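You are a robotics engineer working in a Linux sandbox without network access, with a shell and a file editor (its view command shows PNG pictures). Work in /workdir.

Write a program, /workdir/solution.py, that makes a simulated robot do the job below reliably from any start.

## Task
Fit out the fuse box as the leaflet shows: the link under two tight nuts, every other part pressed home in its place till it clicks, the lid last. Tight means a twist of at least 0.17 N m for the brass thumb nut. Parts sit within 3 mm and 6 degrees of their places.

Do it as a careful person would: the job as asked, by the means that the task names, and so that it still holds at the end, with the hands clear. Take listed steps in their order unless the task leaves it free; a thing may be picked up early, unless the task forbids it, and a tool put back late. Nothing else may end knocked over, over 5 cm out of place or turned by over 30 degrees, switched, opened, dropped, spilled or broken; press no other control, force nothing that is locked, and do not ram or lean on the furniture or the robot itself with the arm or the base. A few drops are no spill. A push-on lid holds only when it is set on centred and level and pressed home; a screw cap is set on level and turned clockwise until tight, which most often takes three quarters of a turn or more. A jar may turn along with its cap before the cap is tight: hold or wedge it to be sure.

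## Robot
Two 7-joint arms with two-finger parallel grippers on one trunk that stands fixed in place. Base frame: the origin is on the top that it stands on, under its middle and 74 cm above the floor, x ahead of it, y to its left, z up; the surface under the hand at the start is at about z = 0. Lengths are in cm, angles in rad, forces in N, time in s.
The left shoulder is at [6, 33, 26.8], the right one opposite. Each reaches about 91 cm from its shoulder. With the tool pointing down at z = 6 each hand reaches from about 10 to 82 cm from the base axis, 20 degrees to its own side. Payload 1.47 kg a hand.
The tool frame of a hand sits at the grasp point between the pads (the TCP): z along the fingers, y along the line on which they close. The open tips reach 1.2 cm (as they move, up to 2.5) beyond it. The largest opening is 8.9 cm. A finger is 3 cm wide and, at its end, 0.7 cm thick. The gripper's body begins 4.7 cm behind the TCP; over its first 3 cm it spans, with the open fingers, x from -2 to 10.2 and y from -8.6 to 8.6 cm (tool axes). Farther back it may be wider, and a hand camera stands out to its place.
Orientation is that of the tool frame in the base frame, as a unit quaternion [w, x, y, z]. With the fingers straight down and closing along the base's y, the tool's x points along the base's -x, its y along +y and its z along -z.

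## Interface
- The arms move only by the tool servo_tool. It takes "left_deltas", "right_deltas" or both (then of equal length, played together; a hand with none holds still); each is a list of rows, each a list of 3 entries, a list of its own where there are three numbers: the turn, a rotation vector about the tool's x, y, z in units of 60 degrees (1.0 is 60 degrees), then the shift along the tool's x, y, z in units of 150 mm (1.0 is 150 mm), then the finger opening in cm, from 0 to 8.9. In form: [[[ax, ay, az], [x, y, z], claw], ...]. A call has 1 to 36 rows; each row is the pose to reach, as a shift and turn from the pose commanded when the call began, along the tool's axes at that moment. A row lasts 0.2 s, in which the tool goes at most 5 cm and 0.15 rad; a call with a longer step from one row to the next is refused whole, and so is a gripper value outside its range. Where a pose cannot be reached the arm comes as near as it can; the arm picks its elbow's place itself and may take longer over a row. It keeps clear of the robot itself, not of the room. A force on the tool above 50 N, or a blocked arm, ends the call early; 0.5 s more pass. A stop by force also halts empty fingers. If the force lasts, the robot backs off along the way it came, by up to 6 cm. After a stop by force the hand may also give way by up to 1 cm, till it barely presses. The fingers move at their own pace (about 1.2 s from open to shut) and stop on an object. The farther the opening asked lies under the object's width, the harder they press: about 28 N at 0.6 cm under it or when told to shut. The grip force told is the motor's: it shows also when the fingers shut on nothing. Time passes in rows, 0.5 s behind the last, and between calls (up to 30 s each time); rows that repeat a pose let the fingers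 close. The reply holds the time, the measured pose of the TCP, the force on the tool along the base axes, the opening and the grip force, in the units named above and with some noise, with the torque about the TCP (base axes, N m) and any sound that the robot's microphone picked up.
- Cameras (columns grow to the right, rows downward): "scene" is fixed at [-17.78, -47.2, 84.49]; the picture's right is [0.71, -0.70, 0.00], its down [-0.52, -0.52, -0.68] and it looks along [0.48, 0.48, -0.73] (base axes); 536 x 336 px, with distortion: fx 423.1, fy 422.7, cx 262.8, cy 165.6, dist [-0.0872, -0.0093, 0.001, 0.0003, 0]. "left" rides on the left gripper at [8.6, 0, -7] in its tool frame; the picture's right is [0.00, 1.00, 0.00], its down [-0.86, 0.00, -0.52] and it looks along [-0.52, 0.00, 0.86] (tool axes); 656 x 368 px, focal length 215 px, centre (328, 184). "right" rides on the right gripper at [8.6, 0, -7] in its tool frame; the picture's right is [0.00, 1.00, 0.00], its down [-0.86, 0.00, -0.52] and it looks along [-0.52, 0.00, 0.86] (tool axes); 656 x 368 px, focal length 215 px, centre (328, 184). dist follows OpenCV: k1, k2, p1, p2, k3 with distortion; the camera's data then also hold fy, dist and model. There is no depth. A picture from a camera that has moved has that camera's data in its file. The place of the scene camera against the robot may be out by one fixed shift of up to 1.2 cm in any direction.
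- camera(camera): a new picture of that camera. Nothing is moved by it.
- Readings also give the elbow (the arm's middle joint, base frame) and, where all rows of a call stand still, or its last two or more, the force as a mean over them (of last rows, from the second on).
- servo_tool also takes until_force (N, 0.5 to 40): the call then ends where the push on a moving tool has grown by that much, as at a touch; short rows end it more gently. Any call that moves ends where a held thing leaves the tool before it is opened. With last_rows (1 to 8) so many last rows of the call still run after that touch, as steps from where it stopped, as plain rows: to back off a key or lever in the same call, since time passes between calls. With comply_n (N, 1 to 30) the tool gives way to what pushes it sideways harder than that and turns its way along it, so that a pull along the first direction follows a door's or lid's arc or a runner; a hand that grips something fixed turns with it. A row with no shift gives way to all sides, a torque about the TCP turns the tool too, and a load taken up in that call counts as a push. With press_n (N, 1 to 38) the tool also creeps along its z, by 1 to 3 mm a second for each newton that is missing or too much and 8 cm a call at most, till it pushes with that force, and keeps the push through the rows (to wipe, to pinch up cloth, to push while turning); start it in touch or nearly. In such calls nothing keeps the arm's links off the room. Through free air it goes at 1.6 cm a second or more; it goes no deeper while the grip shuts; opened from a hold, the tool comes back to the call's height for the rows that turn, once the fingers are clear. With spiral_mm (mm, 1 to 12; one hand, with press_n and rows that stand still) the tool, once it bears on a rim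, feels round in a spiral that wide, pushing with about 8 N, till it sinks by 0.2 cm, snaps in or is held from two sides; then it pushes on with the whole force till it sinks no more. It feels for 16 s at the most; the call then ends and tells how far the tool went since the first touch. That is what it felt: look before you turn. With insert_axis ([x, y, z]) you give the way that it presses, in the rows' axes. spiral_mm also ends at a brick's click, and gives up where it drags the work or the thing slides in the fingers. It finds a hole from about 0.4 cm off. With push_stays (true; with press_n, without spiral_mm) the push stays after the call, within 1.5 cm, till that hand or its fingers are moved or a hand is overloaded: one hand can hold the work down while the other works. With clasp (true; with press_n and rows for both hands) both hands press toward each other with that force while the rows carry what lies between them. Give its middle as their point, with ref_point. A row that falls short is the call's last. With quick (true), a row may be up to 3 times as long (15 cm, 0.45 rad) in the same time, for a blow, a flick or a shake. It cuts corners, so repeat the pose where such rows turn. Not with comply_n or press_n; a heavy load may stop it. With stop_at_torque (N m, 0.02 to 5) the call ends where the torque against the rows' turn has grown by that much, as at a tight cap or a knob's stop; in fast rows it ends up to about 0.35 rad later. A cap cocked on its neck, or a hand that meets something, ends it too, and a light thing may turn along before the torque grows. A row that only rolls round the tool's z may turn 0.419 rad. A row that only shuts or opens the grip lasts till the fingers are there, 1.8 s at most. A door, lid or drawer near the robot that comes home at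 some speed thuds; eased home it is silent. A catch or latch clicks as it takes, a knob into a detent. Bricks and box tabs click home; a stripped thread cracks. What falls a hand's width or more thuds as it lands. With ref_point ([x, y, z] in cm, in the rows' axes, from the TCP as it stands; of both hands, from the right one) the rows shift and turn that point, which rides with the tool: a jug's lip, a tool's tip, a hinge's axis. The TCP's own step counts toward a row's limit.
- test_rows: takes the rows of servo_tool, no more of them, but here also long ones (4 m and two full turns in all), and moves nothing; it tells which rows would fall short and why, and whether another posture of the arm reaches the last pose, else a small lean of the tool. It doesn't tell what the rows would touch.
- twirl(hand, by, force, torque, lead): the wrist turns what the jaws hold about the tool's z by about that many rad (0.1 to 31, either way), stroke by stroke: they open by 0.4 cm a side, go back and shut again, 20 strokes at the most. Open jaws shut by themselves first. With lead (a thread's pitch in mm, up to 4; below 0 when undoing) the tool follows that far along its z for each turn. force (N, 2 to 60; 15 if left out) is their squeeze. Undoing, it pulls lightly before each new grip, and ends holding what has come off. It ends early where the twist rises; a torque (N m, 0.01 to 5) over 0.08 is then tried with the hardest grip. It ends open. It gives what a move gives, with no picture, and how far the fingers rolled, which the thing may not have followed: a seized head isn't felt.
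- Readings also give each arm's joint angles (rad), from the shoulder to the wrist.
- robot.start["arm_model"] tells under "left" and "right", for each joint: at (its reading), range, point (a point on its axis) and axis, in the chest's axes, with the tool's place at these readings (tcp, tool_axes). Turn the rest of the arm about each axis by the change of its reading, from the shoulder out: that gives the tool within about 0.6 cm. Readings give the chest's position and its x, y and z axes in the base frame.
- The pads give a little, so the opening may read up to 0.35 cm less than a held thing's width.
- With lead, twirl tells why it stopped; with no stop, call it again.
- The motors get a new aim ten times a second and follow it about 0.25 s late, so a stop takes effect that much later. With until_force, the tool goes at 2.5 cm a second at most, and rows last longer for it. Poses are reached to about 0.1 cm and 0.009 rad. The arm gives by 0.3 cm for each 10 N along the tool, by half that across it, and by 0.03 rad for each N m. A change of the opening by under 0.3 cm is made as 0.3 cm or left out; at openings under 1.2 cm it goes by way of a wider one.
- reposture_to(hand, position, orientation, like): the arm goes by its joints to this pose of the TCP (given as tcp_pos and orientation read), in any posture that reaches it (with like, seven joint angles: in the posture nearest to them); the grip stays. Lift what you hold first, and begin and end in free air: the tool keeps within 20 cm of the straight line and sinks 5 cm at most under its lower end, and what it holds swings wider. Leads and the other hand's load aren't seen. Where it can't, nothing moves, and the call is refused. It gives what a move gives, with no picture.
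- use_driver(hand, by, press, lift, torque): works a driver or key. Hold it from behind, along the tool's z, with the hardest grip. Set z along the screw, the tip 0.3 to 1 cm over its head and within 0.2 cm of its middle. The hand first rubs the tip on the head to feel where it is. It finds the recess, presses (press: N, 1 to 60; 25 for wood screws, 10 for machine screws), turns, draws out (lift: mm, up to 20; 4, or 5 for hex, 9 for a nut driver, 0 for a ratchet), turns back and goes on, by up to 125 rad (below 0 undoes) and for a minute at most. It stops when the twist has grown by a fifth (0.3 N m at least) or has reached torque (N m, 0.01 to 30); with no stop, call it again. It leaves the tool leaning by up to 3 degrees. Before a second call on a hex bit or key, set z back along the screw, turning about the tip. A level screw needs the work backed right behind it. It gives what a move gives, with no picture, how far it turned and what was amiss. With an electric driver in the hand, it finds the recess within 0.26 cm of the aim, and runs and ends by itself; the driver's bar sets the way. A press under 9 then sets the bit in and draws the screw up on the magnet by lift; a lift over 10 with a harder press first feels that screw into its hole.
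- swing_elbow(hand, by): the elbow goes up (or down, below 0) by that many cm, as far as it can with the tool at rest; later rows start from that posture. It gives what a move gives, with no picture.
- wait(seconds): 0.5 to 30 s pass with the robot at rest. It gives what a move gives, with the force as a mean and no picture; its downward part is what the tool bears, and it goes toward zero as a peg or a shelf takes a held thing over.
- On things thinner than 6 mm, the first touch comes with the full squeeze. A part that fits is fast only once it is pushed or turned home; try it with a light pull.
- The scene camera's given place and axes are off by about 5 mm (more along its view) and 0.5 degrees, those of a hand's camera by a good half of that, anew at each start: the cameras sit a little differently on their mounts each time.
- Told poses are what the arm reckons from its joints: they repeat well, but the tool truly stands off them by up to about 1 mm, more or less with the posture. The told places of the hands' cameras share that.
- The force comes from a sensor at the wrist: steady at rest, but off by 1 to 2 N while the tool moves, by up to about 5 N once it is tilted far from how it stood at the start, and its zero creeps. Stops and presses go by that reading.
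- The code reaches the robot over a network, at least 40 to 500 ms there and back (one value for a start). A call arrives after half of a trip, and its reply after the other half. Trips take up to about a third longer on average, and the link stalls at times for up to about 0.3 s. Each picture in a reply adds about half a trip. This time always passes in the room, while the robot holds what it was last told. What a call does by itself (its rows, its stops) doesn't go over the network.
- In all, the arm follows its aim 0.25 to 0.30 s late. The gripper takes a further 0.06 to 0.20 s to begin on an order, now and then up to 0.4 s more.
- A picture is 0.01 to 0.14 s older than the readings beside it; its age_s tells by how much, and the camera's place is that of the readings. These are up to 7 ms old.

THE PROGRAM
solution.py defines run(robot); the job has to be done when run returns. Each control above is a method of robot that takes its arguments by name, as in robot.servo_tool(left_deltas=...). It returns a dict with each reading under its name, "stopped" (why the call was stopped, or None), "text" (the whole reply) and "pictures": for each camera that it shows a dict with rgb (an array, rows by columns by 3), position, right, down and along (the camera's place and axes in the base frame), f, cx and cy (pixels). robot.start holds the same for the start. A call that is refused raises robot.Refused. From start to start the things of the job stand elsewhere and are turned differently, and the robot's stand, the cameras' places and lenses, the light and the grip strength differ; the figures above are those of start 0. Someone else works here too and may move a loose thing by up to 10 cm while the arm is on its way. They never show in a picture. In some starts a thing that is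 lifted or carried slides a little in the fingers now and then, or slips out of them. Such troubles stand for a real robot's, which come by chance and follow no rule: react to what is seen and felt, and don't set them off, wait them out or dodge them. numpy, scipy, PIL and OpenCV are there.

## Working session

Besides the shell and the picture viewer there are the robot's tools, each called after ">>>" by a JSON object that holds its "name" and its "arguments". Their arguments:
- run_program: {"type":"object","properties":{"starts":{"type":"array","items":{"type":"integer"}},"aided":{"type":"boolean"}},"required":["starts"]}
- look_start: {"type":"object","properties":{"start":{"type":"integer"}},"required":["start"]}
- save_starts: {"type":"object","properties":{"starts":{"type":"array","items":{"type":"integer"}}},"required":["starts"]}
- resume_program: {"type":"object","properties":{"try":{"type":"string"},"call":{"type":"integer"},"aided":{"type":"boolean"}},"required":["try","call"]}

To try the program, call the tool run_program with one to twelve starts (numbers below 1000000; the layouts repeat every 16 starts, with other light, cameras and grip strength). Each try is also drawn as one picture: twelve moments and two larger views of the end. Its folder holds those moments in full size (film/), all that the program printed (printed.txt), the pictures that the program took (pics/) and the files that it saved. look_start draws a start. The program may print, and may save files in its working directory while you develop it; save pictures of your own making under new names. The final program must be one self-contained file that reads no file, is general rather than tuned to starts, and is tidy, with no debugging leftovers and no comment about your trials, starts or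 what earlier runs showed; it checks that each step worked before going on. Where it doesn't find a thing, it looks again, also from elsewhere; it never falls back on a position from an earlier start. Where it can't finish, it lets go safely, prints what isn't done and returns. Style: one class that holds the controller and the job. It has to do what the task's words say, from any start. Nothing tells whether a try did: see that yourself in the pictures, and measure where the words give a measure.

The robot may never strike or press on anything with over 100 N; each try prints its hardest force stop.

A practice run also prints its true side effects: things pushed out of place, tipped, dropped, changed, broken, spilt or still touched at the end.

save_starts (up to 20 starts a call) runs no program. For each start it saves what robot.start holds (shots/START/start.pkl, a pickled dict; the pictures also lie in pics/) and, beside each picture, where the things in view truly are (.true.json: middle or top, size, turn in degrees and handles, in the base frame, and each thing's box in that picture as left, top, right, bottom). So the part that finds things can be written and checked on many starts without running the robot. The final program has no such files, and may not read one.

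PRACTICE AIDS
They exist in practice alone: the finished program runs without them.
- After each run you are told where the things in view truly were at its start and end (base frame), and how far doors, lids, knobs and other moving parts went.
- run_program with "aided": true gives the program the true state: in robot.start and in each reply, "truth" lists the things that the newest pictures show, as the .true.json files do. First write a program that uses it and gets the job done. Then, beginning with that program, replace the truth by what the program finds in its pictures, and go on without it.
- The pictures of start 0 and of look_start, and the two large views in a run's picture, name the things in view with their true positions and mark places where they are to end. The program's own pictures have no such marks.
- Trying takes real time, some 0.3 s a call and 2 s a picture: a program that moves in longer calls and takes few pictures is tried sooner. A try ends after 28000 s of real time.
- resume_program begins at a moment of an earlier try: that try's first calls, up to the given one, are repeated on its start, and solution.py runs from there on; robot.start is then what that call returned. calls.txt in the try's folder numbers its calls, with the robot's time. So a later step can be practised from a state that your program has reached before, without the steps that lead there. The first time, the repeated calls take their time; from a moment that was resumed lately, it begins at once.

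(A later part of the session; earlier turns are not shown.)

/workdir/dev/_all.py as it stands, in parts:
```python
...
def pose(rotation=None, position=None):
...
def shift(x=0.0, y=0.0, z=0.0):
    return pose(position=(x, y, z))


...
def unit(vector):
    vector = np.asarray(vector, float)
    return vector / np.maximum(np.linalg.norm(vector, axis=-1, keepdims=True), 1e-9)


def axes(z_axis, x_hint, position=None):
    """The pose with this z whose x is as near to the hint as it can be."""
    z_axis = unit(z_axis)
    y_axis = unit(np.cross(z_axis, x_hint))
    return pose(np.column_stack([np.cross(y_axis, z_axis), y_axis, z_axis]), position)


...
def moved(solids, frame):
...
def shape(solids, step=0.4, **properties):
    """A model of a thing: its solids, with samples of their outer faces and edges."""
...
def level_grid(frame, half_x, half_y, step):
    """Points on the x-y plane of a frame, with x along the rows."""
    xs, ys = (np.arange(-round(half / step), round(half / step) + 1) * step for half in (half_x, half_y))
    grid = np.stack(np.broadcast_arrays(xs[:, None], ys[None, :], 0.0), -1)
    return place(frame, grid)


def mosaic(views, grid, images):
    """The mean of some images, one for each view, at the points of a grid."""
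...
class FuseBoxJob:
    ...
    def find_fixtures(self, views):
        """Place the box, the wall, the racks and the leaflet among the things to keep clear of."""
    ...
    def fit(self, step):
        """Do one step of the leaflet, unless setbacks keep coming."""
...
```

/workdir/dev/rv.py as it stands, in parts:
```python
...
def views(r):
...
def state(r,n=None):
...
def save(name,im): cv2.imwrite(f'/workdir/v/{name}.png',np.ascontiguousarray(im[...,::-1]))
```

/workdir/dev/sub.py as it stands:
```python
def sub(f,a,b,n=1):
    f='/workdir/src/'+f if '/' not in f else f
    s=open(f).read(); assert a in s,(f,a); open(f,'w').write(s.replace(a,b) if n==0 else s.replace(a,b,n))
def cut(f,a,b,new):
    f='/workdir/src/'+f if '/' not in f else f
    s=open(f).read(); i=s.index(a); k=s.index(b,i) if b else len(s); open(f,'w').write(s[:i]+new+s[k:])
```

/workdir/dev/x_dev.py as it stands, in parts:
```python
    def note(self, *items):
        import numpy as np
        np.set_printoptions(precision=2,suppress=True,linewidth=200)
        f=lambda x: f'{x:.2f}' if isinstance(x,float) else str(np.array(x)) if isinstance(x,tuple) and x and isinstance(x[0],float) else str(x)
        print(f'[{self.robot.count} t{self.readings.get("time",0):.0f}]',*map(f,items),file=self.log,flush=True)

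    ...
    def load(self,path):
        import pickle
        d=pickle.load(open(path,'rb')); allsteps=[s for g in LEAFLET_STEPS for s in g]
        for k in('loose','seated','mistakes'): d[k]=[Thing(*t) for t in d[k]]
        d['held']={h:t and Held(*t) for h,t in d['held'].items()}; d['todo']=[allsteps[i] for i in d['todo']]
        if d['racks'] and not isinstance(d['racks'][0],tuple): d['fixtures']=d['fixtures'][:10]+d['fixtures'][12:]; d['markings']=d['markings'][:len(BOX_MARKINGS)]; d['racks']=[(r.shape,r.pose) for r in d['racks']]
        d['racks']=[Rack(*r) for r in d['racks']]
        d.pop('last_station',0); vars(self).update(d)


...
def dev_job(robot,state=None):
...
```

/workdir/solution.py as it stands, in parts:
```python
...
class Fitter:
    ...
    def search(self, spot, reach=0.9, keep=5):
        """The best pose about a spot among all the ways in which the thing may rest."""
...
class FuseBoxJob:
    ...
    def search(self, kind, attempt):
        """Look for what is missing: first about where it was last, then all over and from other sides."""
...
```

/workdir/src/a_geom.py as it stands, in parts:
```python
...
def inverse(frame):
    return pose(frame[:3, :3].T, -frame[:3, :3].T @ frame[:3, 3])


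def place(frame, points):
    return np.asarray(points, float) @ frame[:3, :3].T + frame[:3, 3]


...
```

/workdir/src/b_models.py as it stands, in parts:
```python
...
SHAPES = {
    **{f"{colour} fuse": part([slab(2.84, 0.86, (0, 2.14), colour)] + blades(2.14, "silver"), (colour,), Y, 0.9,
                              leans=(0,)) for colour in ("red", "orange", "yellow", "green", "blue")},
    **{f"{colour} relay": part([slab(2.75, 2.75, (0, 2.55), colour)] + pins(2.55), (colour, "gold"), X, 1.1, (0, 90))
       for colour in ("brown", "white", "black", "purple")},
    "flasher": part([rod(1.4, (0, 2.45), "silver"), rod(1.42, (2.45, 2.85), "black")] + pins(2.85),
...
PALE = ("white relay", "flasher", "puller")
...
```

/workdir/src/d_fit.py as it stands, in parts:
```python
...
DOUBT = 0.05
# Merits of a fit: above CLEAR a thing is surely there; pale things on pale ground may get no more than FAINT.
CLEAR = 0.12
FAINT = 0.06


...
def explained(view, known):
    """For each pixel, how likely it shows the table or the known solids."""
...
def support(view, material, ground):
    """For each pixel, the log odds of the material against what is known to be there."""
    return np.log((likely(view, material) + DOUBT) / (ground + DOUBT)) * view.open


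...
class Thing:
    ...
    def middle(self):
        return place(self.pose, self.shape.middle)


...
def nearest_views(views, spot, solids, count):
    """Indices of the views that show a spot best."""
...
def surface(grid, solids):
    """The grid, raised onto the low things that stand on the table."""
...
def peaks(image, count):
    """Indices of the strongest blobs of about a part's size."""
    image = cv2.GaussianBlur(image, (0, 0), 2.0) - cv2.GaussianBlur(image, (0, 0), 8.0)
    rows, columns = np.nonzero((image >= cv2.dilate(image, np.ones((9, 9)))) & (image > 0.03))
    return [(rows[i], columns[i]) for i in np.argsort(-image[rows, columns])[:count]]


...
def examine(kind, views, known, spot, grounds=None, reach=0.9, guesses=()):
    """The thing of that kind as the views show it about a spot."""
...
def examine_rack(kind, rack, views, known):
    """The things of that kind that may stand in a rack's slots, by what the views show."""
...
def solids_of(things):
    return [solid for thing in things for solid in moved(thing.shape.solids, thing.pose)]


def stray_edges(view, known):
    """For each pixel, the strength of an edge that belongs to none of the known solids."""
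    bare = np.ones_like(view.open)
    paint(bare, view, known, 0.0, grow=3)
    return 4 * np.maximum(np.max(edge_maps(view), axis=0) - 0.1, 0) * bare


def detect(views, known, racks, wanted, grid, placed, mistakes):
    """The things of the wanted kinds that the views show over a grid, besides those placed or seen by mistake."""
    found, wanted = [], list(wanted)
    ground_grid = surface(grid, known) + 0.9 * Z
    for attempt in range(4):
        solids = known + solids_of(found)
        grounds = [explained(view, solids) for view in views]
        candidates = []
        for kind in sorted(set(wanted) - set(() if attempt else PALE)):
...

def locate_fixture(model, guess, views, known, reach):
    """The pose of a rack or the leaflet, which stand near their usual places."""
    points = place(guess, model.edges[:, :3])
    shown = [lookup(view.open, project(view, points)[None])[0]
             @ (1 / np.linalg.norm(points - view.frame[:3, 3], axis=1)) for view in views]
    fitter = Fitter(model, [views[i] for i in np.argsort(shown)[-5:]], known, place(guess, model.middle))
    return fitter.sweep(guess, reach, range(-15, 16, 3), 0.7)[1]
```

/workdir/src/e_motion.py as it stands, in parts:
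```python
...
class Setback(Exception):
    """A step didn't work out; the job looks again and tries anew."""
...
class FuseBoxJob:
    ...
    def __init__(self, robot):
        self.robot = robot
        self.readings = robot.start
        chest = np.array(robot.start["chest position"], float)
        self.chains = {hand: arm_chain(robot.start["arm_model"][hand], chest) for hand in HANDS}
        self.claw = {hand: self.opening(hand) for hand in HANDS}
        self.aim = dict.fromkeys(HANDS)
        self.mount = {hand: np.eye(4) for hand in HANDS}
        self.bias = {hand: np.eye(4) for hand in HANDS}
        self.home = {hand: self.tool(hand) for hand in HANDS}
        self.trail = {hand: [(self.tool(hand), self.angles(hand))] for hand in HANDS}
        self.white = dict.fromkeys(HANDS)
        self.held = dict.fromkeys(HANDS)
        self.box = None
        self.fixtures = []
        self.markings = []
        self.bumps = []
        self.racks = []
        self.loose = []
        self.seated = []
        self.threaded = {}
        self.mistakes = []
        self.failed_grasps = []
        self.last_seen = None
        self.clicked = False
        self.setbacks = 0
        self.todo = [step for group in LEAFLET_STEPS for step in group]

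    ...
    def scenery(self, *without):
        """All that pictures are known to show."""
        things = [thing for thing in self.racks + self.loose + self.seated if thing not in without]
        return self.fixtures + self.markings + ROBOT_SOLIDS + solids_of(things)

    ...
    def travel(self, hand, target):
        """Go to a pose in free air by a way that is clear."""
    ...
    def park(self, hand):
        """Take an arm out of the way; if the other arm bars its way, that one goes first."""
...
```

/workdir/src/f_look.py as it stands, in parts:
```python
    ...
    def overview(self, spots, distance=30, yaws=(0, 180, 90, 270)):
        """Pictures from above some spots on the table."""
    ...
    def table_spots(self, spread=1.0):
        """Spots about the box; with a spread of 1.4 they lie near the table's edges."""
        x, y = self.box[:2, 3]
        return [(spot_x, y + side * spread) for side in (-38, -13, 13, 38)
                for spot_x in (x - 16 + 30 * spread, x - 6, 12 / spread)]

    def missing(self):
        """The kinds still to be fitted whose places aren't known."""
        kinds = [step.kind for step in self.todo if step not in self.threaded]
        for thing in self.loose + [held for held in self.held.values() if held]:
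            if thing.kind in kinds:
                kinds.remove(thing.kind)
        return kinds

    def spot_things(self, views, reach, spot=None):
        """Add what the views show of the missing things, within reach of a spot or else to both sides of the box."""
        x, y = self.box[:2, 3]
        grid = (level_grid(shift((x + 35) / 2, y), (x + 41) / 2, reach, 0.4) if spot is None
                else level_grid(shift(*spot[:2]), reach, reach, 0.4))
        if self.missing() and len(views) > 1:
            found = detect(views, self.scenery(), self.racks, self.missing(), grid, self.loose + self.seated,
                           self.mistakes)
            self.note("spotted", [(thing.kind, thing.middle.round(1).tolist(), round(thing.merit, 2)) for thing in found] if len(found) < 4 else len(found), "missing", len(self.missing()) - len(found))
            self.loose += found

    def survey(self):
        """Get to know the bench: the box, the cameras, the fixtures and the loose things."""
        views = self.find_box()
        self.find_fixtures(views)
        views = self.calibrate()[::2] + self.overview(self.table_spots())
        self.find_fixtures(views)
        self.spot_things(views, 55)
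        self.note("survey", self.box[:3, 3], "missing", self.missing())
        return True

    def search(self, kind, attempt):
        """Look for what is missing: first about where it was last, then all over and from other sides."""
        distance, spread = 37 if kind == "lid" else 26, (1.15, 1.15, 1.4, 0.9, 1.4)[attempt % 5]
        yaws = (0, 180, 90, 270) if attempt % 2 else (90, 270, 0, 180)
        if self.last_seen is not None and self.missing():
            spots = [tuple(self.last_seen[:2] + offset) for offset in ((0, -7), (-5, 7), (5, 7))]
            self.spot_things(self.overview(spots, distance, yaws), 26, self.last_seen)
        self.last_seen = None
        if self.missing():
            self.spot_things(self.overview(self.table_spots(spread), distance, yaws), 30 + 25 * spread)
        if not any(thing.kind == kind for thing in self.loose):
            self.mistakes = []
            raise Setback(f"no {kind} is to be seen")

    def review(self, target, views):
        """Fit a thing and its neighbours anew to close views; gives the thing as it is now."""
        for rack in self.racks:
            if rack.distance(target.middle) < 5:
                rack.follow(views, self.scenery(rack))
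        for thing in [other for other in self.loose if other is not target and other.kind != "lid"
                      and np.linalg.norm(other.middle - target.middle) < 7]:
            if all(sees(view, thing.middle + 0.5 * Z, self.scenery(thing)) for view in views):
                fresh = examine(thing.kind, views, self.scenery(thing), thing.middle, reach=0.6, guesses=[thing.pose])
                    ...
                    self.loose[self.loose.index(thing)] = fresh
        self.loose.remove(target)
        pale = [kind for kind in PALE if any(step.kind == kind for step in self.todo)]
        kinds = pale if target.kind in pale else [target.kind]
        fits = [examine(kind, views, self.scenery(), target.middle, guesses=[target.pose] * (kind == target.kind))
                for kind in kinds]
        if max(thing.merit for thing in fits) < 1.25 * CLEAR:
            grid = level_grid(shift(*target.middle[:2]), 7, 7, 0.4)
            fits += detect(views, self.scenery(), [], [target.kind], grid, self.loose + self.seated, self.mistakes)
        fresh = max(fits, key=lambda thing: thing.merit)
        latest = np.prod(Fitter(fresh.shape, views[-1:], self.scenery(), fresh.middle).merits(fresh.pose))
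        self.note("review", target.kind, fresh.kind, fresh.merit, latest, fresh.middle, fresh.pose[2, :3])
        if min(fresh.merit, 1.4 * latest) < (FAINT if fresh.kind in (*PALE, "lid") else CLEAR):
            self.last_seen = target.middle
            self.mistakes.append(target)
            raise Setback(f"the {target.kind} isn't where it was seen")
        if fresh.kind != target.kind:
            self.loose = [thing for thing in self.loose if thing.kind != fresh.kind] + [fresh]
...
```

View /workdir/v/a.png

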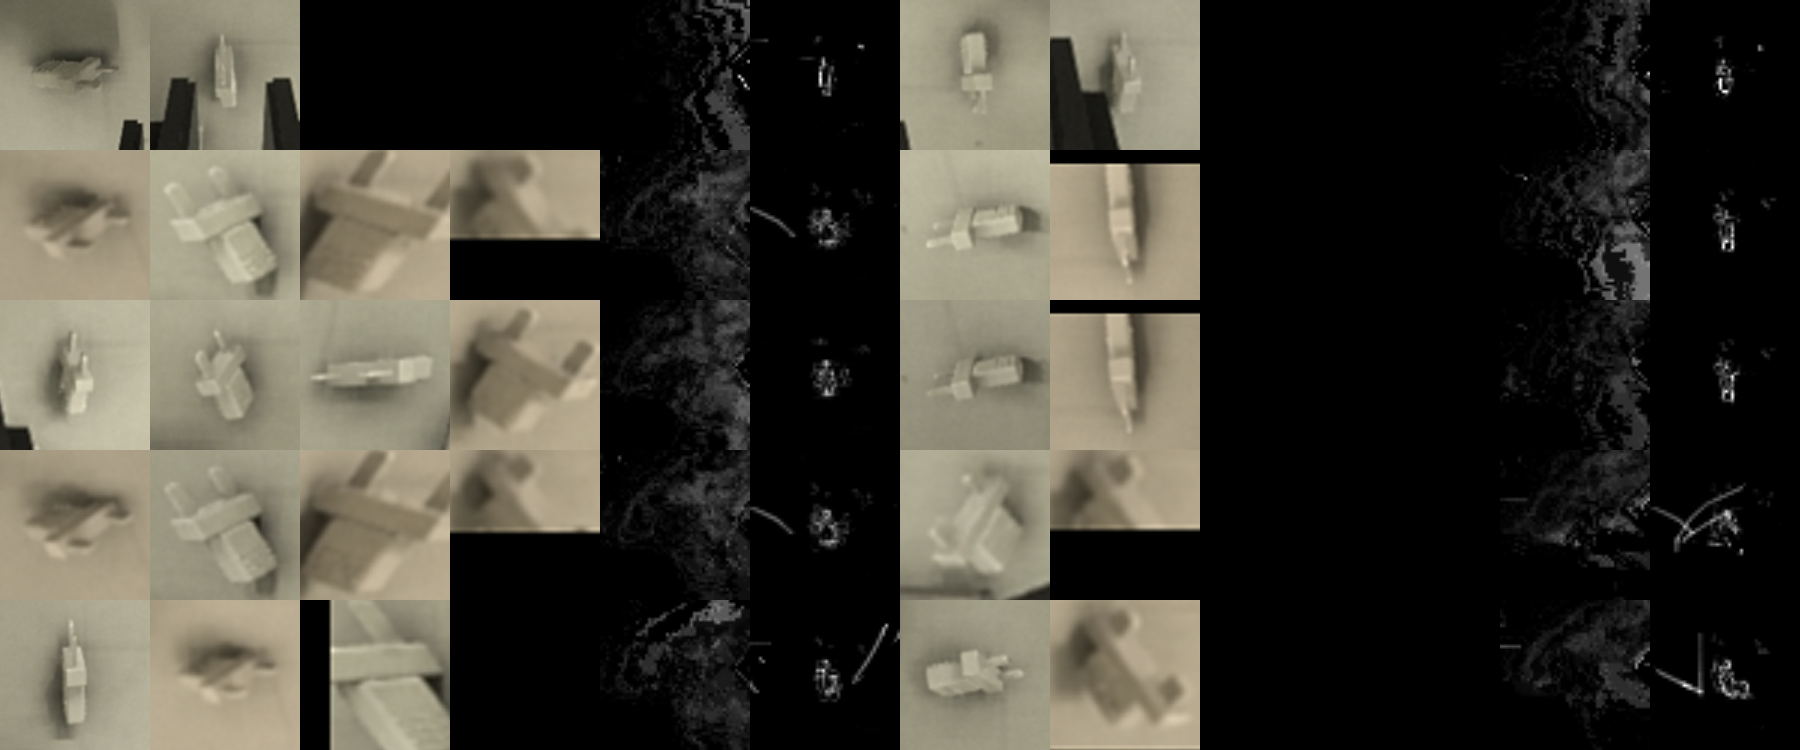

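```bash
cd /workdir && cat > /tmp/e.py <<'E'
from sub import sub,cut
cut('d_fit.py','''def detect(views''','''def locate_fixture''','''def detect(views, known, racks, wanted, grid, placed, mistakes, sought=None):
    """The things of the wanted kinds that the views show over a grid, besides those placed or seen by mistake.

    For the sought kind more spots are tried, and if it isn't clearly seen, the best doubtful fit is given.
    """
    found, doubtful, wanted = [], [], list(wanted)
    ground_grid = surface(grid, known) + 0.9 * Z

    def is_new(thing):
        taken = (found + [other for other in placed if other.kind == thing.kind or thing.kind in PALE]
                 + [other for other in mistakes if other.kind == thing.kind])
        return thing.kind in wanted and all(np.linalg.norm(thing.middle - other.middle) > 1.6 for other in taken)

    for attempt in range(4):
        solids = known + solids_of(found)
        grounds = [explained(view, solids) for view in views]
        candidates = []
        for kind in sorted(set(wanted) - set(() if attempt else PALE)):
            spots = grid + (6, 10, 8, 12)[attempt] * Z if kind == "lid" else ground_grid
            clues = [(sum(np.maximum(support(view, mark, ground), 0) for mark in SHAPES[kind].marks)
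                      for view, ground in zip(views, grounds))]
            clues += [(stray_edges(view, solids) for view in views)] if kind in PALE else []
            tries = wanted.count(kind) + attempt + 1 + 4 * (kind == sought and attempt == 1)
            for index in (index for images in clues for index in peaks(mosaic(views, spots, images), tries)):
                chosen = nearest_views(views, spots[index], known, 4)
                if len(chosen) > 1:
                    candidates.append(examine(kind, [views[i] for i in chosen], solids, spots[index],
                                              [grounds[i] for i in chosen], 2.1 if kind in PALE else 0.9))
            for rack in racks if attempt == 1 else ():
                candidates += examine_rack(kind, rack, views, solids) if kind.endswith(rack.shape.kinds) else []
        count = len(found)
        for thing in sorted(candidates, key=lambda thing: -thing.merit):
            if thing.merit > 0.1 and is_new(thing):
                found.append(thing)
                wanted.remove(thing.kind)
        doubtful += [thing for thing in candidates if thing.kind == sought and thing.merit > FAINT]
        if not wanted or attempt and len(found) == count:
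            break
    if not any(thing.kind == sought for thing in found):
        found += sorted(filter(is_new, doubtful), key=lambda thing: thing.merit)[-1:]
    return found


''')
sub('f_look.py','''    def spot_things(self, views, reach, spot=None):''','''    def spot_things(self, views, reach, spot=None, sought=None):''')
sub('f_look.py','''                           self.mistakes)
            self.note("spotted"''','''                           self.mistakes[-3:], sought)
            self.note("spotted"''')
E
./py /tmp/e.py
cat > /tmp/a.py <<'E'
from rv import *
from multiprocessing import Pool
run='056_start17'
j=state(run,60); vs=views(run); j.loose=[t for t in j.loose if t.kind!='puller']
groups=[(72,81),(82,87),(88,112),(113,141),(142,161),(176,203),(204,228),(229,253),(254,281),(282,302)]
known=j.scenery(); x,y=j.box[:2,3]
def one(g):
    a,b=g; t0=time.time()
    sel=[v for v in vs if a<=v.n<=b]
    grid=level_grid(shift((x + 35) / 2, y), (x + 41) / 2, 58, 0.4) if len(sel)>4 else level_grid(shift(35,28), *[26 if len(sel)>2 else 7]*2, 0.4)
    f=detect(sel,known,j.racks if len(sel)>2 else [],['puller'],grid,j.loose,[],'puller')
    return a,b,[(t.middle.round(1).tolist(),t.pose[2,:3].round(2).tolist(),round(float(t.merit),3)) for t in f],round(time.time()-t0)
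with Pool(2) as p:
    for r in p.map(one,groups): print(r)
E
./py /tmp/a.py
```

```text
(72, 81, [([39.0, 27.9, 1.2], [-0.95, 0.0, 0.31], 0.097)], 1)
(82, 87, [([44.8, 42.9, 1.5], [-0.84, 0.07, -0.53], 0.067)], 3)
(88, 112, [([38.9, 27.8, 1.3], [-0.96, 0.02, 0.27], 0.078)], 9)
(113, 141, [([38.9, 27.8, 1.5], [-0.95, -0.02, 0.31], 0.143)], 9)
(142, 161, [([38.8, 27.9, 1.4], [-0.96, -0.04, 0.29], 0.1)], 8)
(176, 203, [([38.9, 27.8, 1.5], [-0.95, -0.01, 0.31], 0.133)], 10)
(204, 228, [([38.9, 27.8, 1.4], [-0.96, 0.01, 0.29], 0.087)], 9)
(229, 253, [], 11)
(254, 281, [([38.9, 27.8, 1.3], [-0.96, 0.03, 0.27], 0.128)], 6)
(282, 302, [([38.8, 27.8, 1.4], [-0.95, -0.02, 0.31], 0.119)], 8)
```

```bash
cd /workdir && cat > /tmp/a.py <<'E'
from rv import *
import _all
run='056_start17'
j=state(run,60); vs=views(run); j.loose=[t for t in j.loose if t.kind!='puller']
known=j.scenery(); x,y=j.box[:2,3]
plain=_all.examine
def ex(kind,views,known,spot,*a,**k):
    t=plain(kind,views,known,spot,*a,**k); print(spot.round(1),len(views),t.middle.round(1),t.pose[2,:3].round(2),round(t.merit,3)); return t
_all.examine=ex
sel=[v for v in vs if 82<=v.n<=87]
grid=level_grid(shift(35,28),26,26,0.4)
detect(sel,known,[],['puller'],grid,j.loose,[],'puller')
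save('a',np.vstack([v.rgb for v in sel]))
E
./py /tmp/a.py
```

```text
[46.2 41.2  0.9] 2 [44.8 42.9  1.5] [-0.84  0.07 -0.53] 0.067
[21.  50.8  0.9] 2 [20.9 50.1  1.5] [-0.29  0.96 -0.  ] 0.02
[57.  48.   0.9] 2 [55.9 46.9  2.4] [-0.13  0.97  0.21] 0.02
[12.6  9.6  0.9] 2 [13.6  7.8  2.4] [ 0.26 -0.   -0.97] 0.041
[21.4 40.   0.9] 2 [21.  41.2  1.9] [ 0.2   0.   -0.98] 0.041
```

```bash
cd /workdir && cat > /tmp/e.py <<'E'
from sub import sub,cut
sub('d_fit.py','''# Merits of a fit: above CLEAR a thing is surely there; pale things on pale ground may get no more than FAINT.
CLEAR = 0.12
FAINT = 0.06
''','''# Merits of a fit: above CLEAR a thing is surely there, above FAIR it is taken as found from afar, and pale things
# on pale ground may get no more than FAINT.
CLEAR = 0.12
FAIR = 0.1
FAINT = 0.06
''')
sub('d_fit.py','if thing.merit > 0.1 and is_new(thing):','if thing.merit > FAIR and is_new(thing):')
cut('f_look.py','''    def spot_things(''','''    def survey(''','''    def spot_things(self, views, reach, spot=None, sought=None):
        """Add what the views show of the missing things, within reach of a spot or else to both sides of the box.

        Gives the doubtful fits of the sought kind.
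        """
        x, y = self.box[:2, 3]
        grid = (level_grid(shift((x + 35) / 2, y), (x + 41) / 2, reach, 0.4) if spot is None
                else level_grid(shift(*spot[:2]), reach, reach, 0.4))
        if not self.missing() or len(views) < 2:
            return []
        found = detect(views, self.scenery(), self.racks, self.missing(), grid, self.loose + self.seated,
                       self.mistakes, sought)
        self.note("spotted", [(thing.kind, thing.middle.round(1).tolist(), round(thing.merit, 2)) for thing in found] if len(found) < 4 else len(found), "missing", len(self.missing()) - len(found))
        self.loose += [thing for thing in found if thing.merit > FAIR]
        return [thing for thing in found if thing.merit <= FAIR]

''')
cut('f_look.py','''        if self.last_seen is not None and self.missing():
            spots =''','''    def review(''','''        doubtful = []
        if self.last_seen is not None and self.missing():
            spots = [tuple(self.last_seen[:2] + offset) for offset in ((0, -7), (-5, 7), (5, 7))]
            doubtful += self.spot_things(self.overview(spots, distance, yaws), 26, self.last_seen, kind)
        self.last_seen = None
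        if self.missing():
            views = self.overview(self.table_spots(spread), distance, yaws)
            doubtful += self.spot_things(views, 30 + 25 * spread, sought=kind)
        if not any(thing.kind == kind for thing in self.loose):
            if not doubtful:
                self.mistakes.clear()
                raise Setback(f"no {kind} is to be seen")
            self.loose.append(max(doubtful, key=lambda thing: thing.merit))

''')
sub('f_look.py','''            fits += detect(views, self.scenery(), [], [target.kind], grid, self.loose + self.seated, self.mistakes)
''','''            fits += detect(views, self.scenery(), [], [target.kind], grid, self.loose + self.seated, self.mistakes,
                           target.kind)
''')
sub('e_motion.py','self.mistakes = []','self.mistakes = collections.deque(maxlen=4)')
E
./py /tmp/e.py; head -30 src/a_geom.py; cat dev/p6.py | head -50; ls dev
```

```text
"""Fit out the fuse box with two arms.

Loose parts lie on their sides. One hand picks a part up by its edges and hands it to the
other, which takes it by its top and presses it into its socket. Everything is found by fitting
solid models to pictures of the hand cameras, which are calibrated on the box at the start.

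Lengths are in cm. A pose is a 4 x 4 matrix. A part's own frame has its origin in the middle of
its top, z toward its pins and x along its socket's slots.
"""
import contextlib
import functools
import itertools
from types import SimpleNamespace

import cv2
import numpy as np
from scipy.optimize import least_squares
from scipy.spatial.transform import Rotation

HANDS = ("left", "right")
SIDE = {"left": 1.0, "right": -1.0}
OTHER = {"left": "right", "right": "left"}
X, Y, Z = np.eye(3)
WIDE = 8.9


# ---------------------------------------------------------------------------------- poses

def pose(rotation=None, position=None):
    result = np.eye(4)
from rv import *
from mock import *
np.set_printoptions(precision=1,suppress=True,linewidth=200)
steps=[s for g in LEAFLET_STEPS for s in g]
runs={}
for d in sorted(glob.glob('/workdir/runs/0[34]*_start*')):
    fs=sorted(glob.glob(d+'/state_*.pkl'))
    if fs and int(fs[0][-8:-4])<70: runs[int(d.split('start')[1])%16]=d.split('/')[-1]
for L in range(int(sys.argv[1]),16,2):
    if L not in runs: print(L,'no run'); continue
    j=state(runs[L],70); j.note=lambda *a:0; t0=time.time(); o=[]; rng=np.random.default_rng(L)
    for h in HANDS: j.robot.set(h,parking(h),j.posture(h,parking(h)))
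    j.readings=j.robot.r
    for s in steps:
        things=[t for t in j.loose if t.kind==s.kind]
        if not things: o.append(s.kind+' MISSING'); continue
        p=j.best_grasp(things,s); t=p[1] if p else things[0]
        if not p or p[0].cost>10.5:
            P=t.pose.copy(); res=[]
            for i in range(5):
                c=t.middle; t.pose=shift(*c)@shift(*rng.normal(0,.07,2))@turn(Z,rng.normal(0,2))@shift(*-c)@P
                g=j.plan_grasp(t,s); 
                res.append(f'{g.use[0]}{g.cost:.0f}' if g and g.cost<AWKWARD else (f'({g.cost:.0f})' if g else '')+('D' if j.plan_drag(t) else 'X'))
                t.pose=P
            o.append(f'{s.kind}{t.middle}:'+','.join(res))
        j.loose.remove(t); j.seated.append(Thing(s.kind,j.box@s.seat))
    print(L,runs[L],j.box[:2,3],f'{time.time()-t0:.0f}s',' | '.join(o),flush=True)
_all.py
al.py
ba.py
ba2.py
ba3.py
base0.py
cal0.npy
cal1.npy
cal2.npy
cl.py
cv0.py
dimfit.py
dims.py
ds.py
final_047.py
final_052.py
final_053.py
fitall.py
fits.pkl
found10.pkl
found3.pkl
found6.pkl
found7.pkl
gather1.py
kin.py
learn.py
lib.py
mem.py
mock.py
mont.py
p4.py
p5.py
p6.py
resume.txt
reviews.py
rv.py
show.py
stress.py
stress2.py
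sub.py
survey_test.py
tomo.py
x_dev.py
x_drag.py
x_e1.py
x_exp.py
x_keep.py
x_nut.py
x_reach.py
x_run.py
x_run_steps.py
```

```bash
cd /workdir && sed -i 's/^import contextlib/import collections\nimport contextlib/' src/a_geom.py && sed -i "s/d.pop(\"last_station\",0); vars(j).update(d);/d.pop(\"last_station\",0); d['mistakes']=collections.deque(d['mistakes'],4); vars(j).update(d);/" dev/rv.py && sed -i "s/d.pop('last_station',0); vars(self).update(d)/d['mistakes']=collections.deque(d['mistakes'],4); vars(self).update(d)/" dev/x_dev.py && ./mk && cat > dev/regress.py <<'E'
from rv import *
import os
from multiprocessing import Pool
def one(d):
    run=d[5:]; n=int(sorted(glob.glob(d+'/state_*.pkl'))[0][-8:-4]); j=state(run,n); j.note=lambda *a:0
    vs=[v for v in views(run) if v.n<=n]; vs=vs[2:14:2]+vs[14:]
    for v in vs: v.frame=j.bias[v.hand]@v.told@j.mount[v.hand]
    old=j.loose; j.loose=[]; t0=time.time()
    j.find_fixtures(vs); j.spot_things(vs,55)
    L=place(inverse(j.box),j.fixtures[-1].corners[1:3].mean(0))
    out=f"{int(d.split('start')[1])%16:2d} {run:13s} leaflet {L[:2].round(1)} {time.time()-t0:.0f}s old {len(old)} new {len(j.loose)} {j.missing()}"
    for t in j.loose:
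        o=min([o for o in old if o.kind==t.kind],key=lambda o:np.linalg.norm(o.middle-t.middle),default=None)
        if o is None or np.linalg.norm(o.middle-t.middle)>0.5 or not t.shape.round and np.abs(np.abs(o.pose[2,:3])-np.abs(t.pose[2,:3])).max()>0.5 and 'relay' not in t.kind:
            out+=f"\n     {t.kind} {t.middle.round(1)} {t.pose[2,:3].round(1)} {t.merit:.2f} was "+(f"{o.middle.round(1)} {o.pose[2,:3].round(1)} {o.merit:.2f}" if o else 'none')
    return out
ds=[d for d in sorted(glob.glob('runs/0*_start*')) if glob.glob(d+'/state_*.pkl') and os.path.exists(d+'/views.pkl') and int(sorted(glob.glob(d+'/state_*.pkl'))[0][-8:-4])<80 and d[5:8] in sys.argv[1:]]
with Pool(2) as p:
    for r in sorted(p.map(one,ds,1)): print(r)
E
time ./py dev/regress.py 043 044 050 055
```

```text
2362 solution.py
 1 044_start97   leaflet [17.4 -2.6] 47s old 20 new 20 []
 2 043_start98   leaflet [18.7  0. ] 47s old 20 new 20 []
 3 044_start99   leaflet [18.6 -0.1] 50s old 20 new 20 []
 4 044_start100  leaflet [18.6 -0. ] 45s old 20 new 20 []
 5 044_start101  leaflet [18.5 -7.9] 44s old 20 new 20 []
 6 044_start102  leaflet [17.4  2.5] 46s old 20 new 20 []
 6 050_start118  leaflet [17.4  2.5] 54s old 19 new 19 ['black relay']
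 7 043_start103  leaflet [18.6 -0. ] 42s old 20 new 20 []
 7 050_start119  leaflet [18.6 -0. ] 40s old 20 new 20 []
 8 044_start104  leaflet [18.6  0. ] 55s old 19 new 20 []
     red fuse [  2.6 -20.2   0.4] [0. 1. 0.] 0.29 was [ 34.7 -41.3   0.4] [-0.  1. -0.] 0.28
 9 043_start105  leaflet [17.6  0.6] 49s old 20 new 20 []
 9 050_start121  leaflet [17.5  0.6] 49s old 20 new 20 []
10 050_start122  leaflet [18.6 -0.1] 40s old 20 new 20 []
11 050_start123  leaflet [17.7 -3.8] 44s old 20 new 20 []
12 050_start124  leaflet [18.6 -0.1] 44s old 20 new 20 []
13 044_start109  leaflet [18.7 -3.2] 45s old 20 new 20 []
13 050_start125  leaflet [18.7 -3.2] 37s old 20 new 20 []
13 055_start141  leaflet [18.7 -3.2] 49s old 20 new 20 []
14 050_start126  leaflet [16.8  7.5] 40s old 20 new 20 []
15 044_start111  leaflet [18.6  0. ] 50s old 20 new 20 []
real	8m3.562s
user	15m25.493s
sys	0m8.812s
```

```bash
cd /workdir && cat > dev/x_e1.py <<'E'


def run(robot):
    j=dev_job(robot)
    j.survey(); j.save()
    if j.box[0,3]<30:
        step=[s for s in j.todo if s.kind=='puller'][0]
    else:
        step=[s for s in j.todo if s.kind=='green fuse'][0]
        j.fixtures[-1]=moved(j.fixtures[-1:],shift(y=14.4))[0]
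        j.loose=[t for t in j.loose if t.kind!='green fuse' or t.middle[0]>50]
        j.todo.remove([s for s in j.todo if s.kind=='green fuse'][1])
        j.park('left'); j.park('right')
        j.travel('right',axes(unit(np.array([0.34,0.49,-0.8])),unit(np.array([-0.46,-0.66,-0.6])),(29.8,-1.4,12.6)))
    j.fit(step)
    print('done' if step not in j.todo else 'NOT done')
E
./mk dev/x_dev.py dev/x_e1.py
```

```text
2445 solution.py
```

>>> {"name": "run_program", "arguments": {"starts": [141,17,65], "aided": true}}

```text
start 141: the program ran to its end; ended at 319 s after 132 calls; force stops 1, the hardest at 50 N; side effects: none; picture: runs/057_start141/film.png
truly, at the start (base frame, cm): copper link middle [19.4, 11.6, 0.8], turned 109.0 degrees; brass thumb nut middle [21.4, 17.9, 0.8], turned -158.0 degrees; brass thumb nut middle [38.5, 25.2, 0.8], turned 128.0 degrees; brown relay middle [45.4, 5.2, 1.8], turned 34.0 degrees; white relay middle [47.8, -5.4, 1.4], turned -85.0 degrees; round flasher middle [31.1, -32.5, 1.4], turned 115.0 degrees; black relay middle [45.1, 12.7, 1.8], turned 0.0 degrees; purple relay middle [10.8, -15.4, 1.4], turned 168.0 degrees; red fuse middle [17.5, 1.0, 0.5], turned -128.0 degrees; yellow fuse middle [20.1, -9.2, 0.5], turned 122.0 degrees; green fuse middle [60.9, -22.6, 0.5], turned -172.0 degrees; blue fuse middle [53.7, -32.3, 0.5], turned 45.0 degrees; orange fuse middle [11.9, -9.3, 0.5], turned -177.0 degrees; green fuse middle [22.2, -33.6, 0.5], turned -25.0 degrees; orange fuse middle [35.9, -38.8, 0.5], turned 98.0 degrees; yellow fuse middle [24.2, -17.7, 0.5], turned 158.0 degrees
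truly, at the end (base frame, cm): copper link middle [19.4, 11.6, 0.8], turned 109.0 degrees; brass thumb nut middle [21.4, 17.9, 0.8], turned -158.0 degrees; brass thumb nut middle [38.5, 25.2, 0.8], turned 128.0 degrees; brown relay middle [45.4, 5.2, 1.8], turned 34.0 degrees; white relay middle [47.8, -5.4, 1.4], turned -85.0 degrees; round flasher middle [31.1, -32.5, 1.4], turned 115.0 degrees; black relay middle [45.1, 12.7, 1.8], turned 0.0 degrees; purple relay middle [10.8, -15.4, 1.4], turned 168.0 degrees; red fuse middle [17.5, 1.0, 0.5], turned -128.0 degrees; yellow fuse middle [20.1, -9.2, 0.5], turned 122.0 degrees; green fuse middle [35.3, 12.0, 4.1], turned -90.0 degrees; blue fuse middle [53.7, -32.3, 0.5], turned 45.0 degrees; orange fuse middle [11.9, -9.3, 0.5], turned -177.0 degrees; green fuse middle [22.2, -33.6, 0.5], turned -25.0 degrees; orange fuse middle [35.9, -38.8, 0.5], turned 98.0 degrees; yellow fuse middle [24.2, -17.7, 0.5], turned 158.0 degrees
Setback: the right arm has stopped on its way.
Setback: the right hand has met something.
done

start 17: the program ran to its end; ended at 294 s after 117 calls; force stops 0; side effects: none; picture: runs/057_start17/film.png
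truly, at the start (base frame, cm): copper link middle [3.9, 19.7, 0.8], turned -163.0 degrees; brass thumb nut middle [19.7, 41.0, 0.8], turned 87.0 degrees; brass thumb nut middle [20.0, 30.6, 0.8], turned -83.0 degrees; brown relay middle [32.5, -5.5, 2.0], turned -90.0 degrees; white relay middle [24.0, 21.8, 1.6], turned 70.0 degrees; round flasher middle [4.8, -17.6, 1.4], turned 14.0 degrees; black relay middle [37.8, 8.8, 1.4], turned -41.0 degrees; purple relay middle [30.3, -36.7, 1.4], turned -45.0 degrees; red fuse middle [2.6, -9.0, 0.5], turned 88.0 degrees; yellow fuse middle [6.4, -23.4, 0.5], turned 78.0 degrees; green fuse middle [28.4, -10.5, 0.5], turned -34.0 degrees; blue fuse middle [48.2, -34.1, 0.5], turned -98.0 degrees; orange fuse middle [13.9, -0.4, 0.5], turned 118.0 degrees; green fuse middle [19.1, -32.5, 0.5], turned 136.0 degrees; orange fuse middle [42.7, -24.5, 0.5], turned -71.0 degrees; yellow fuse middle [11.4, -9.4, 0.5], turned 131.0 degrees
truly, at the end (base frame, cm): copper link middle [3.9, 19.7, 0.8], turned -163.0 degrees; brass thumb nut middle [19.7, 41.0, 0.8], turned 87.0 degrees; brass thumb nut middle [20.0, 30.6, 0.8], turned -83.0 degrees; brown relay middle [32.5, -5.5, 2.0], turned -90.0 degrees; white relay middle [24.0, 21.8, 1.6], turned 70.0 degrees; round flasher middle [4.8, -17.6, 1.4], turned 14.0 degrees; black relay middle [37.8, 8.8, 1.4], turned -41.0 degrees; purple relay middle [30.3, -36.7, 1.4], turned -45.0 degrees; red fuse middle [2.6, -9.0, 0.5], turned 88.0 degrees; yellow fuse middle [6.4, -23.4, 0.5], turned 78.0 degrees; green fuse middle [28.4, -10.5, 0.5], turned -34.0 degrees; blue fuse middle [48.2, -34.1, 0.5], turned -98.0 degrees; orange fuse middle [13.9, -0.4, 0.5], turned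 118.0 degrees; green fuse middle [19.1, -32.5, 0.5], turned 136.0 degrees; orange fuse middle [42.7, -24.5, 0.5], turned -71.0 degrees; yellow fuse middle [11.4, -9.4, 0.5], turned 131.0 degrees
done

start 65: the program ran to its end; ended at 257 s after 115 calls; force stops 0; side effects: none; picture: runs/057_start65/film.png
truly, at the start (base frame, cm): copper link middle [3.9, 19.7, 0.8], turned -163.0 degrees; brass thumb nut middle [19.7, 41.0, 0.8], turned 87.0 degrees; brass thumb nut middle [20.0, 30.6, 0.8], turned -83.0 degrees; brown relay middle [32.5, -5.5, 2.0], turned -90.0 degrees; white relay middle [24.0, 21.8, 1.6], turned 70.0 degrees; round flasher middle [4.8, -17.6, 1.4], turned 14.0 degrees; black relay middle [37.8, 8.8, 1.4], turned -41.0 degrees; purple relay middle [30.3, -36.7, 1.4], turned -45.0 degrees; red fuse middle [2.6, -9.0, 0.5], turned 88.0 degrees; yellow fuse middle [6.4, -23.4, 0.5], turned 78.0 degrees; green fuse middle [28.4, -10.5, 0.5], turned -34.0 degrees; blue fuse middle [48.2, -34.1, 0.5], turned -98.0 degrees; orange fuse middle [13.9, -0.4, 0.5], turned 118.0 degrees; green fuse middle [19.2, -32.5, 0.5], turned 136.0 degrees; orange fuse middle [42.7, -24.5, 0.5], turned -71.0 degrees; yellow fuse middle [11.4, -9.4, 0.5], turned 131.0 degrees
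truly, at the end (base frame, cm): copper link middle [3.9, 19.7, 0.8], turned -163.0 degrees; brass thumb nut middle [20.0, 30.6, 0.8], turned -83.0 degrees; brown relay middle [32.5, -5.5, 2.0], turned -90.0 degrees; white relay middle [24.0, 21.8, 1.6], turned 70.0 degrees; round flasher middle [4.8, -17.6, 1.4], turned 14.0 degrees; black relay middle [37.8, 8.8, 1.4], turned -41.0 degrees; purple relay middle [30.3, -36.7, 1.4], turned -45.0 degrees; red fuse middle [2.6, -9.0, 0.5], turned 88.0 degrees; yellow fuse middle [6.4, -23.4, 0.5], turned 78.0 degrees; green fuse middle [28.4, -10.5, 0.5], turned -34.0 degrees; blue fuse middle [48.2, -34.1, 0.5], turned -98.0 degrees; orange fuse middle [13.9, -0.4, 0.5], turned 118.0 degrees; green fuse middle [19.2, -32.5, 0.5], turned 136.0 degrees; orange fuse middle [42.7, -24.5, 0.5], turned -71.0 degrees; yellow fuse middle [11.4, -9.4, 0.5], turned 131.0 degrees; red fuse middle [36.6, 2.5, 0.5], turned -152.0 degrees
done
```

```bash
cd /workdir && for s in 141 17 65; do echo == $s; cut -c1-170 runs/057_start$s/log.txt; done
```

```text
== 141
[53 t106] spotted 20 missing 0
[53 t106] survey [35.    7.98  0.01] missing []
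[58 t149] STOPPED reposture_to stopped (right hand): the force on the tool passed its limit at 50 N (the readings are from after the stop); the commanded pose is now the 
[59 t160] SETBACK the right arm has stopped on its way
[69 t187] review green fuse green fuse 0.35 0.28 [ 60.91 -22.58   0.43] [-0.  1.  0.]
[69 t187] grasp green fuse right pass 6.10 4.04 [ 60.03 -22.7    2.6 ] [ 0.  0. -1.]
[72 t194] SETBACK the right hand has met something
[83 t216] review green fuse green fuse 0.33 0.42 [ 60.88 -22.58   0.43] [-0.  1. -0.]
[83 t216] grasp green fuse right move 9.42 4.58 [ 60.88 -22.58   2.56] [ 0.  0. -1.]
[86 t224] closed 3.35 [-2.8  1.   2.2] 27.30
[92 t242] aside green fuse [30.03 26.35  0.41] [ 0.  0. -1.] [0.02 0.  ]
[99 t253] review green fuse green fuse 0.28 0.27 [30.05 28.    0.43] [ 0.  1. -0.]
[99 t253] grasp green fuse right pass 2.20 4.04 [30.05 28.88  2.6 ] [-0. -0. -1.]
[103 t262] closed 2.88 [-0.3  0.2  0.1] 28.00
[111 t277] held green fuse 68.66 48.47 [0.33 0.95] [ 0.14 -0.05 -0.01] [-0.    2.12 -0.  ] ('err', [0.09, -0.03, 0.05], 52)
[114 t284] closed 0.93 [-1.  -0.7  0.5] 27.90
[125 t304] held green fuse 34.84 25.46 [0.25 0.86] [-0.07 -0.1   0.03] [-0.   -0.56  0.  ] ('err', [-0.03, -0.01, 0.03], 1)
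[126 t307] lower 6 1.82 [-0.5 -0.5  0.2] None None
[127 t309] lower 5 0.86 [-0.8 -0.8  0.3] None stopped in row 7 
[128 t311] press 14 {} [35.43 11.85  7.77] [-3.   1.9 13.2] None
[128 t311] gate 0.38
[129 t314] press 28 {} [35.39 11.93  7.29] [-2.4  0.3 26.4] snap
[130 t316] press 1 {'comply_n': 1} [35.34 11.97  7.32] [-0.8  0.3  3.9] None
[130 t316] pressed -0.07 True
== 17
[53 t112] spotted 20 missing 0
[53 t112] survey [24.99  8.06  0.02] missing []
[60 t156] review puller puller 0.14 0.17 [ 18.35 -25.94   2.47] [-0.01 -0.01 -1.  ]
[63 t167] review puller puller 0.12 0.10 [ 18.4  -25.96   2.49] [-0.03 -0.01 -1.  ]
[63 t167] grasp puller right move 16.69 2.10 [ 18.52 -25.94   4.72] [-0.5   0.01 -0.87]
[67 t183] closed 0.86 [ 0.  -0.7  0.2] 25.10
[71 t192] aside puller [35.08 28.14  3.93] [ 0.  0. -1.] [ 1.08 31.62]
[82 t215] review puller puller 0.19 0.23 [38.71 28.14  1.43] [-0.95 -0.04  0.3 ]
[84 t226] review puller puller 0.18 0.17 [38.72 28.11  1.36] [-0.96 -0.03  0.28]
[84 t226] grasp puller left pass 3.06 2.10 [37.99 28.05  2.91] [-0.21  0.02 -0.98]
[88 t236] closed 0.86 [0.  0.1 0.3] 25.10
[97 t254] held puller 19.75 16.24 [0.24 0.31] [-0.27 -0.    0.14] [ 0.    1.55 -0.  ] ('err', [-9.23, -1.71, -6.96], 90)
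[100 t261] closed 0.86 [-2.  -1.6 -0.1] 24.60
[111 t281] held puller 6.89 10.29 [0.15 0.47] [-0.11  0.04  0.02] [ 0.   -1.67  0.  ] ('err', [-7.23, -10.35, -5.39], 99)
[112 t284] lower 6 1.77 [-0.1 -0.9 -0.2] None None
[113 t286] lower 5 0.61 [-0.1 -0.7 -0.1] None None
[114 t288] press 14 {} [25.36  4.9   7.7 ] [ 0.1 -1.3 11.6] snap
[114 t288] gate -0.01
[115 t290] press 1 {'comply_n': 1} [25.34  4.87  7.7 ] [-0.3  1.3  1.7] None
[115 t290] pressed -0.01 True
== 65
[54 t99] spotted 20 missing 0
[54 t99] survey [24.98  8.02  0.02] missing []
[61 t142] review puller puller 0.16 0.19 [ 18.35 -25.92   2.56] [ 0.01 -0.02 -1.  ]
[64 t150] review puller puller 0.13 0.09 [ 18.35 -25.94   2.58] [ 0.01 -0.02 -1.  ]
[64 t150] grasp puller right move 16.62 2.10 [ 18.75 -25.91   4.73] [-0.5  -0.01 -0.87]
[68 t165] closed 0.92 [0.1 0.8 0.7] 27.90
[72 t174] aside puller [35.02 28.05  4.01] [ 0.  0. -1.] [ 0.99 29.18]
[83 t195] review puller puller 0.20 0.23 [38.5  27.81  1.45] [-0.95 -0.03  0.3 ]
[85 t203] review puller puller 0.19 0.20 [38.5  27.8   1.42] [-0.96 -0.02  0.29]
[85 t203] grasp puller left pass 3.70 2.10 [37.75 27.76  2.89] [-0.21  0.01 -0.98]
[89 t212] closed 0.92 [-0.3  0.2  0.2] 28.00
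[96 t226] held puller 20.06 13.08 [0.18 0.32] [-0.3  -0.04  0.17] [-0.   -1.34  0.  ] ('err', [-8.58, -0.16, -9.97], 90)
[99 t232] closed 0.88 [-0.5 -0.8  1.9] 28.40
[109 t247] held puller 17.18 15.64 [0.21 0.42] [-0.04  0.02  0.03] [-0.   -1.62 -0.  ] ('err', [-7.24, -10.31, -5.42], 99)
[110 t249] lower 6 1.81 [0.1 0.4 0. ] None None
[111 t251] lower 5 0.63 [0.5 0.5 0.1] None None
[112 t253] press 14 {} [25.22  4.79  7.62] [-0.1  0.4 10.9] snap
[112 t253] gate -0.05
[113 t254] press 1 {'comply_n': 1} [25.23  4.8   7.62] [0.1 2.6 2.5] None
[113 t254] pressed -0.05 True
```

```bash
cd /workdir && ./mkfinal && awk 'length>120' solution.py | wc -l && python3 -m pyflakes solution.py 2>&1 | head; cp solution.py dev/final_058.py
```

```text
2343 solution.py
0
python3.13: No module named pyflakes
```

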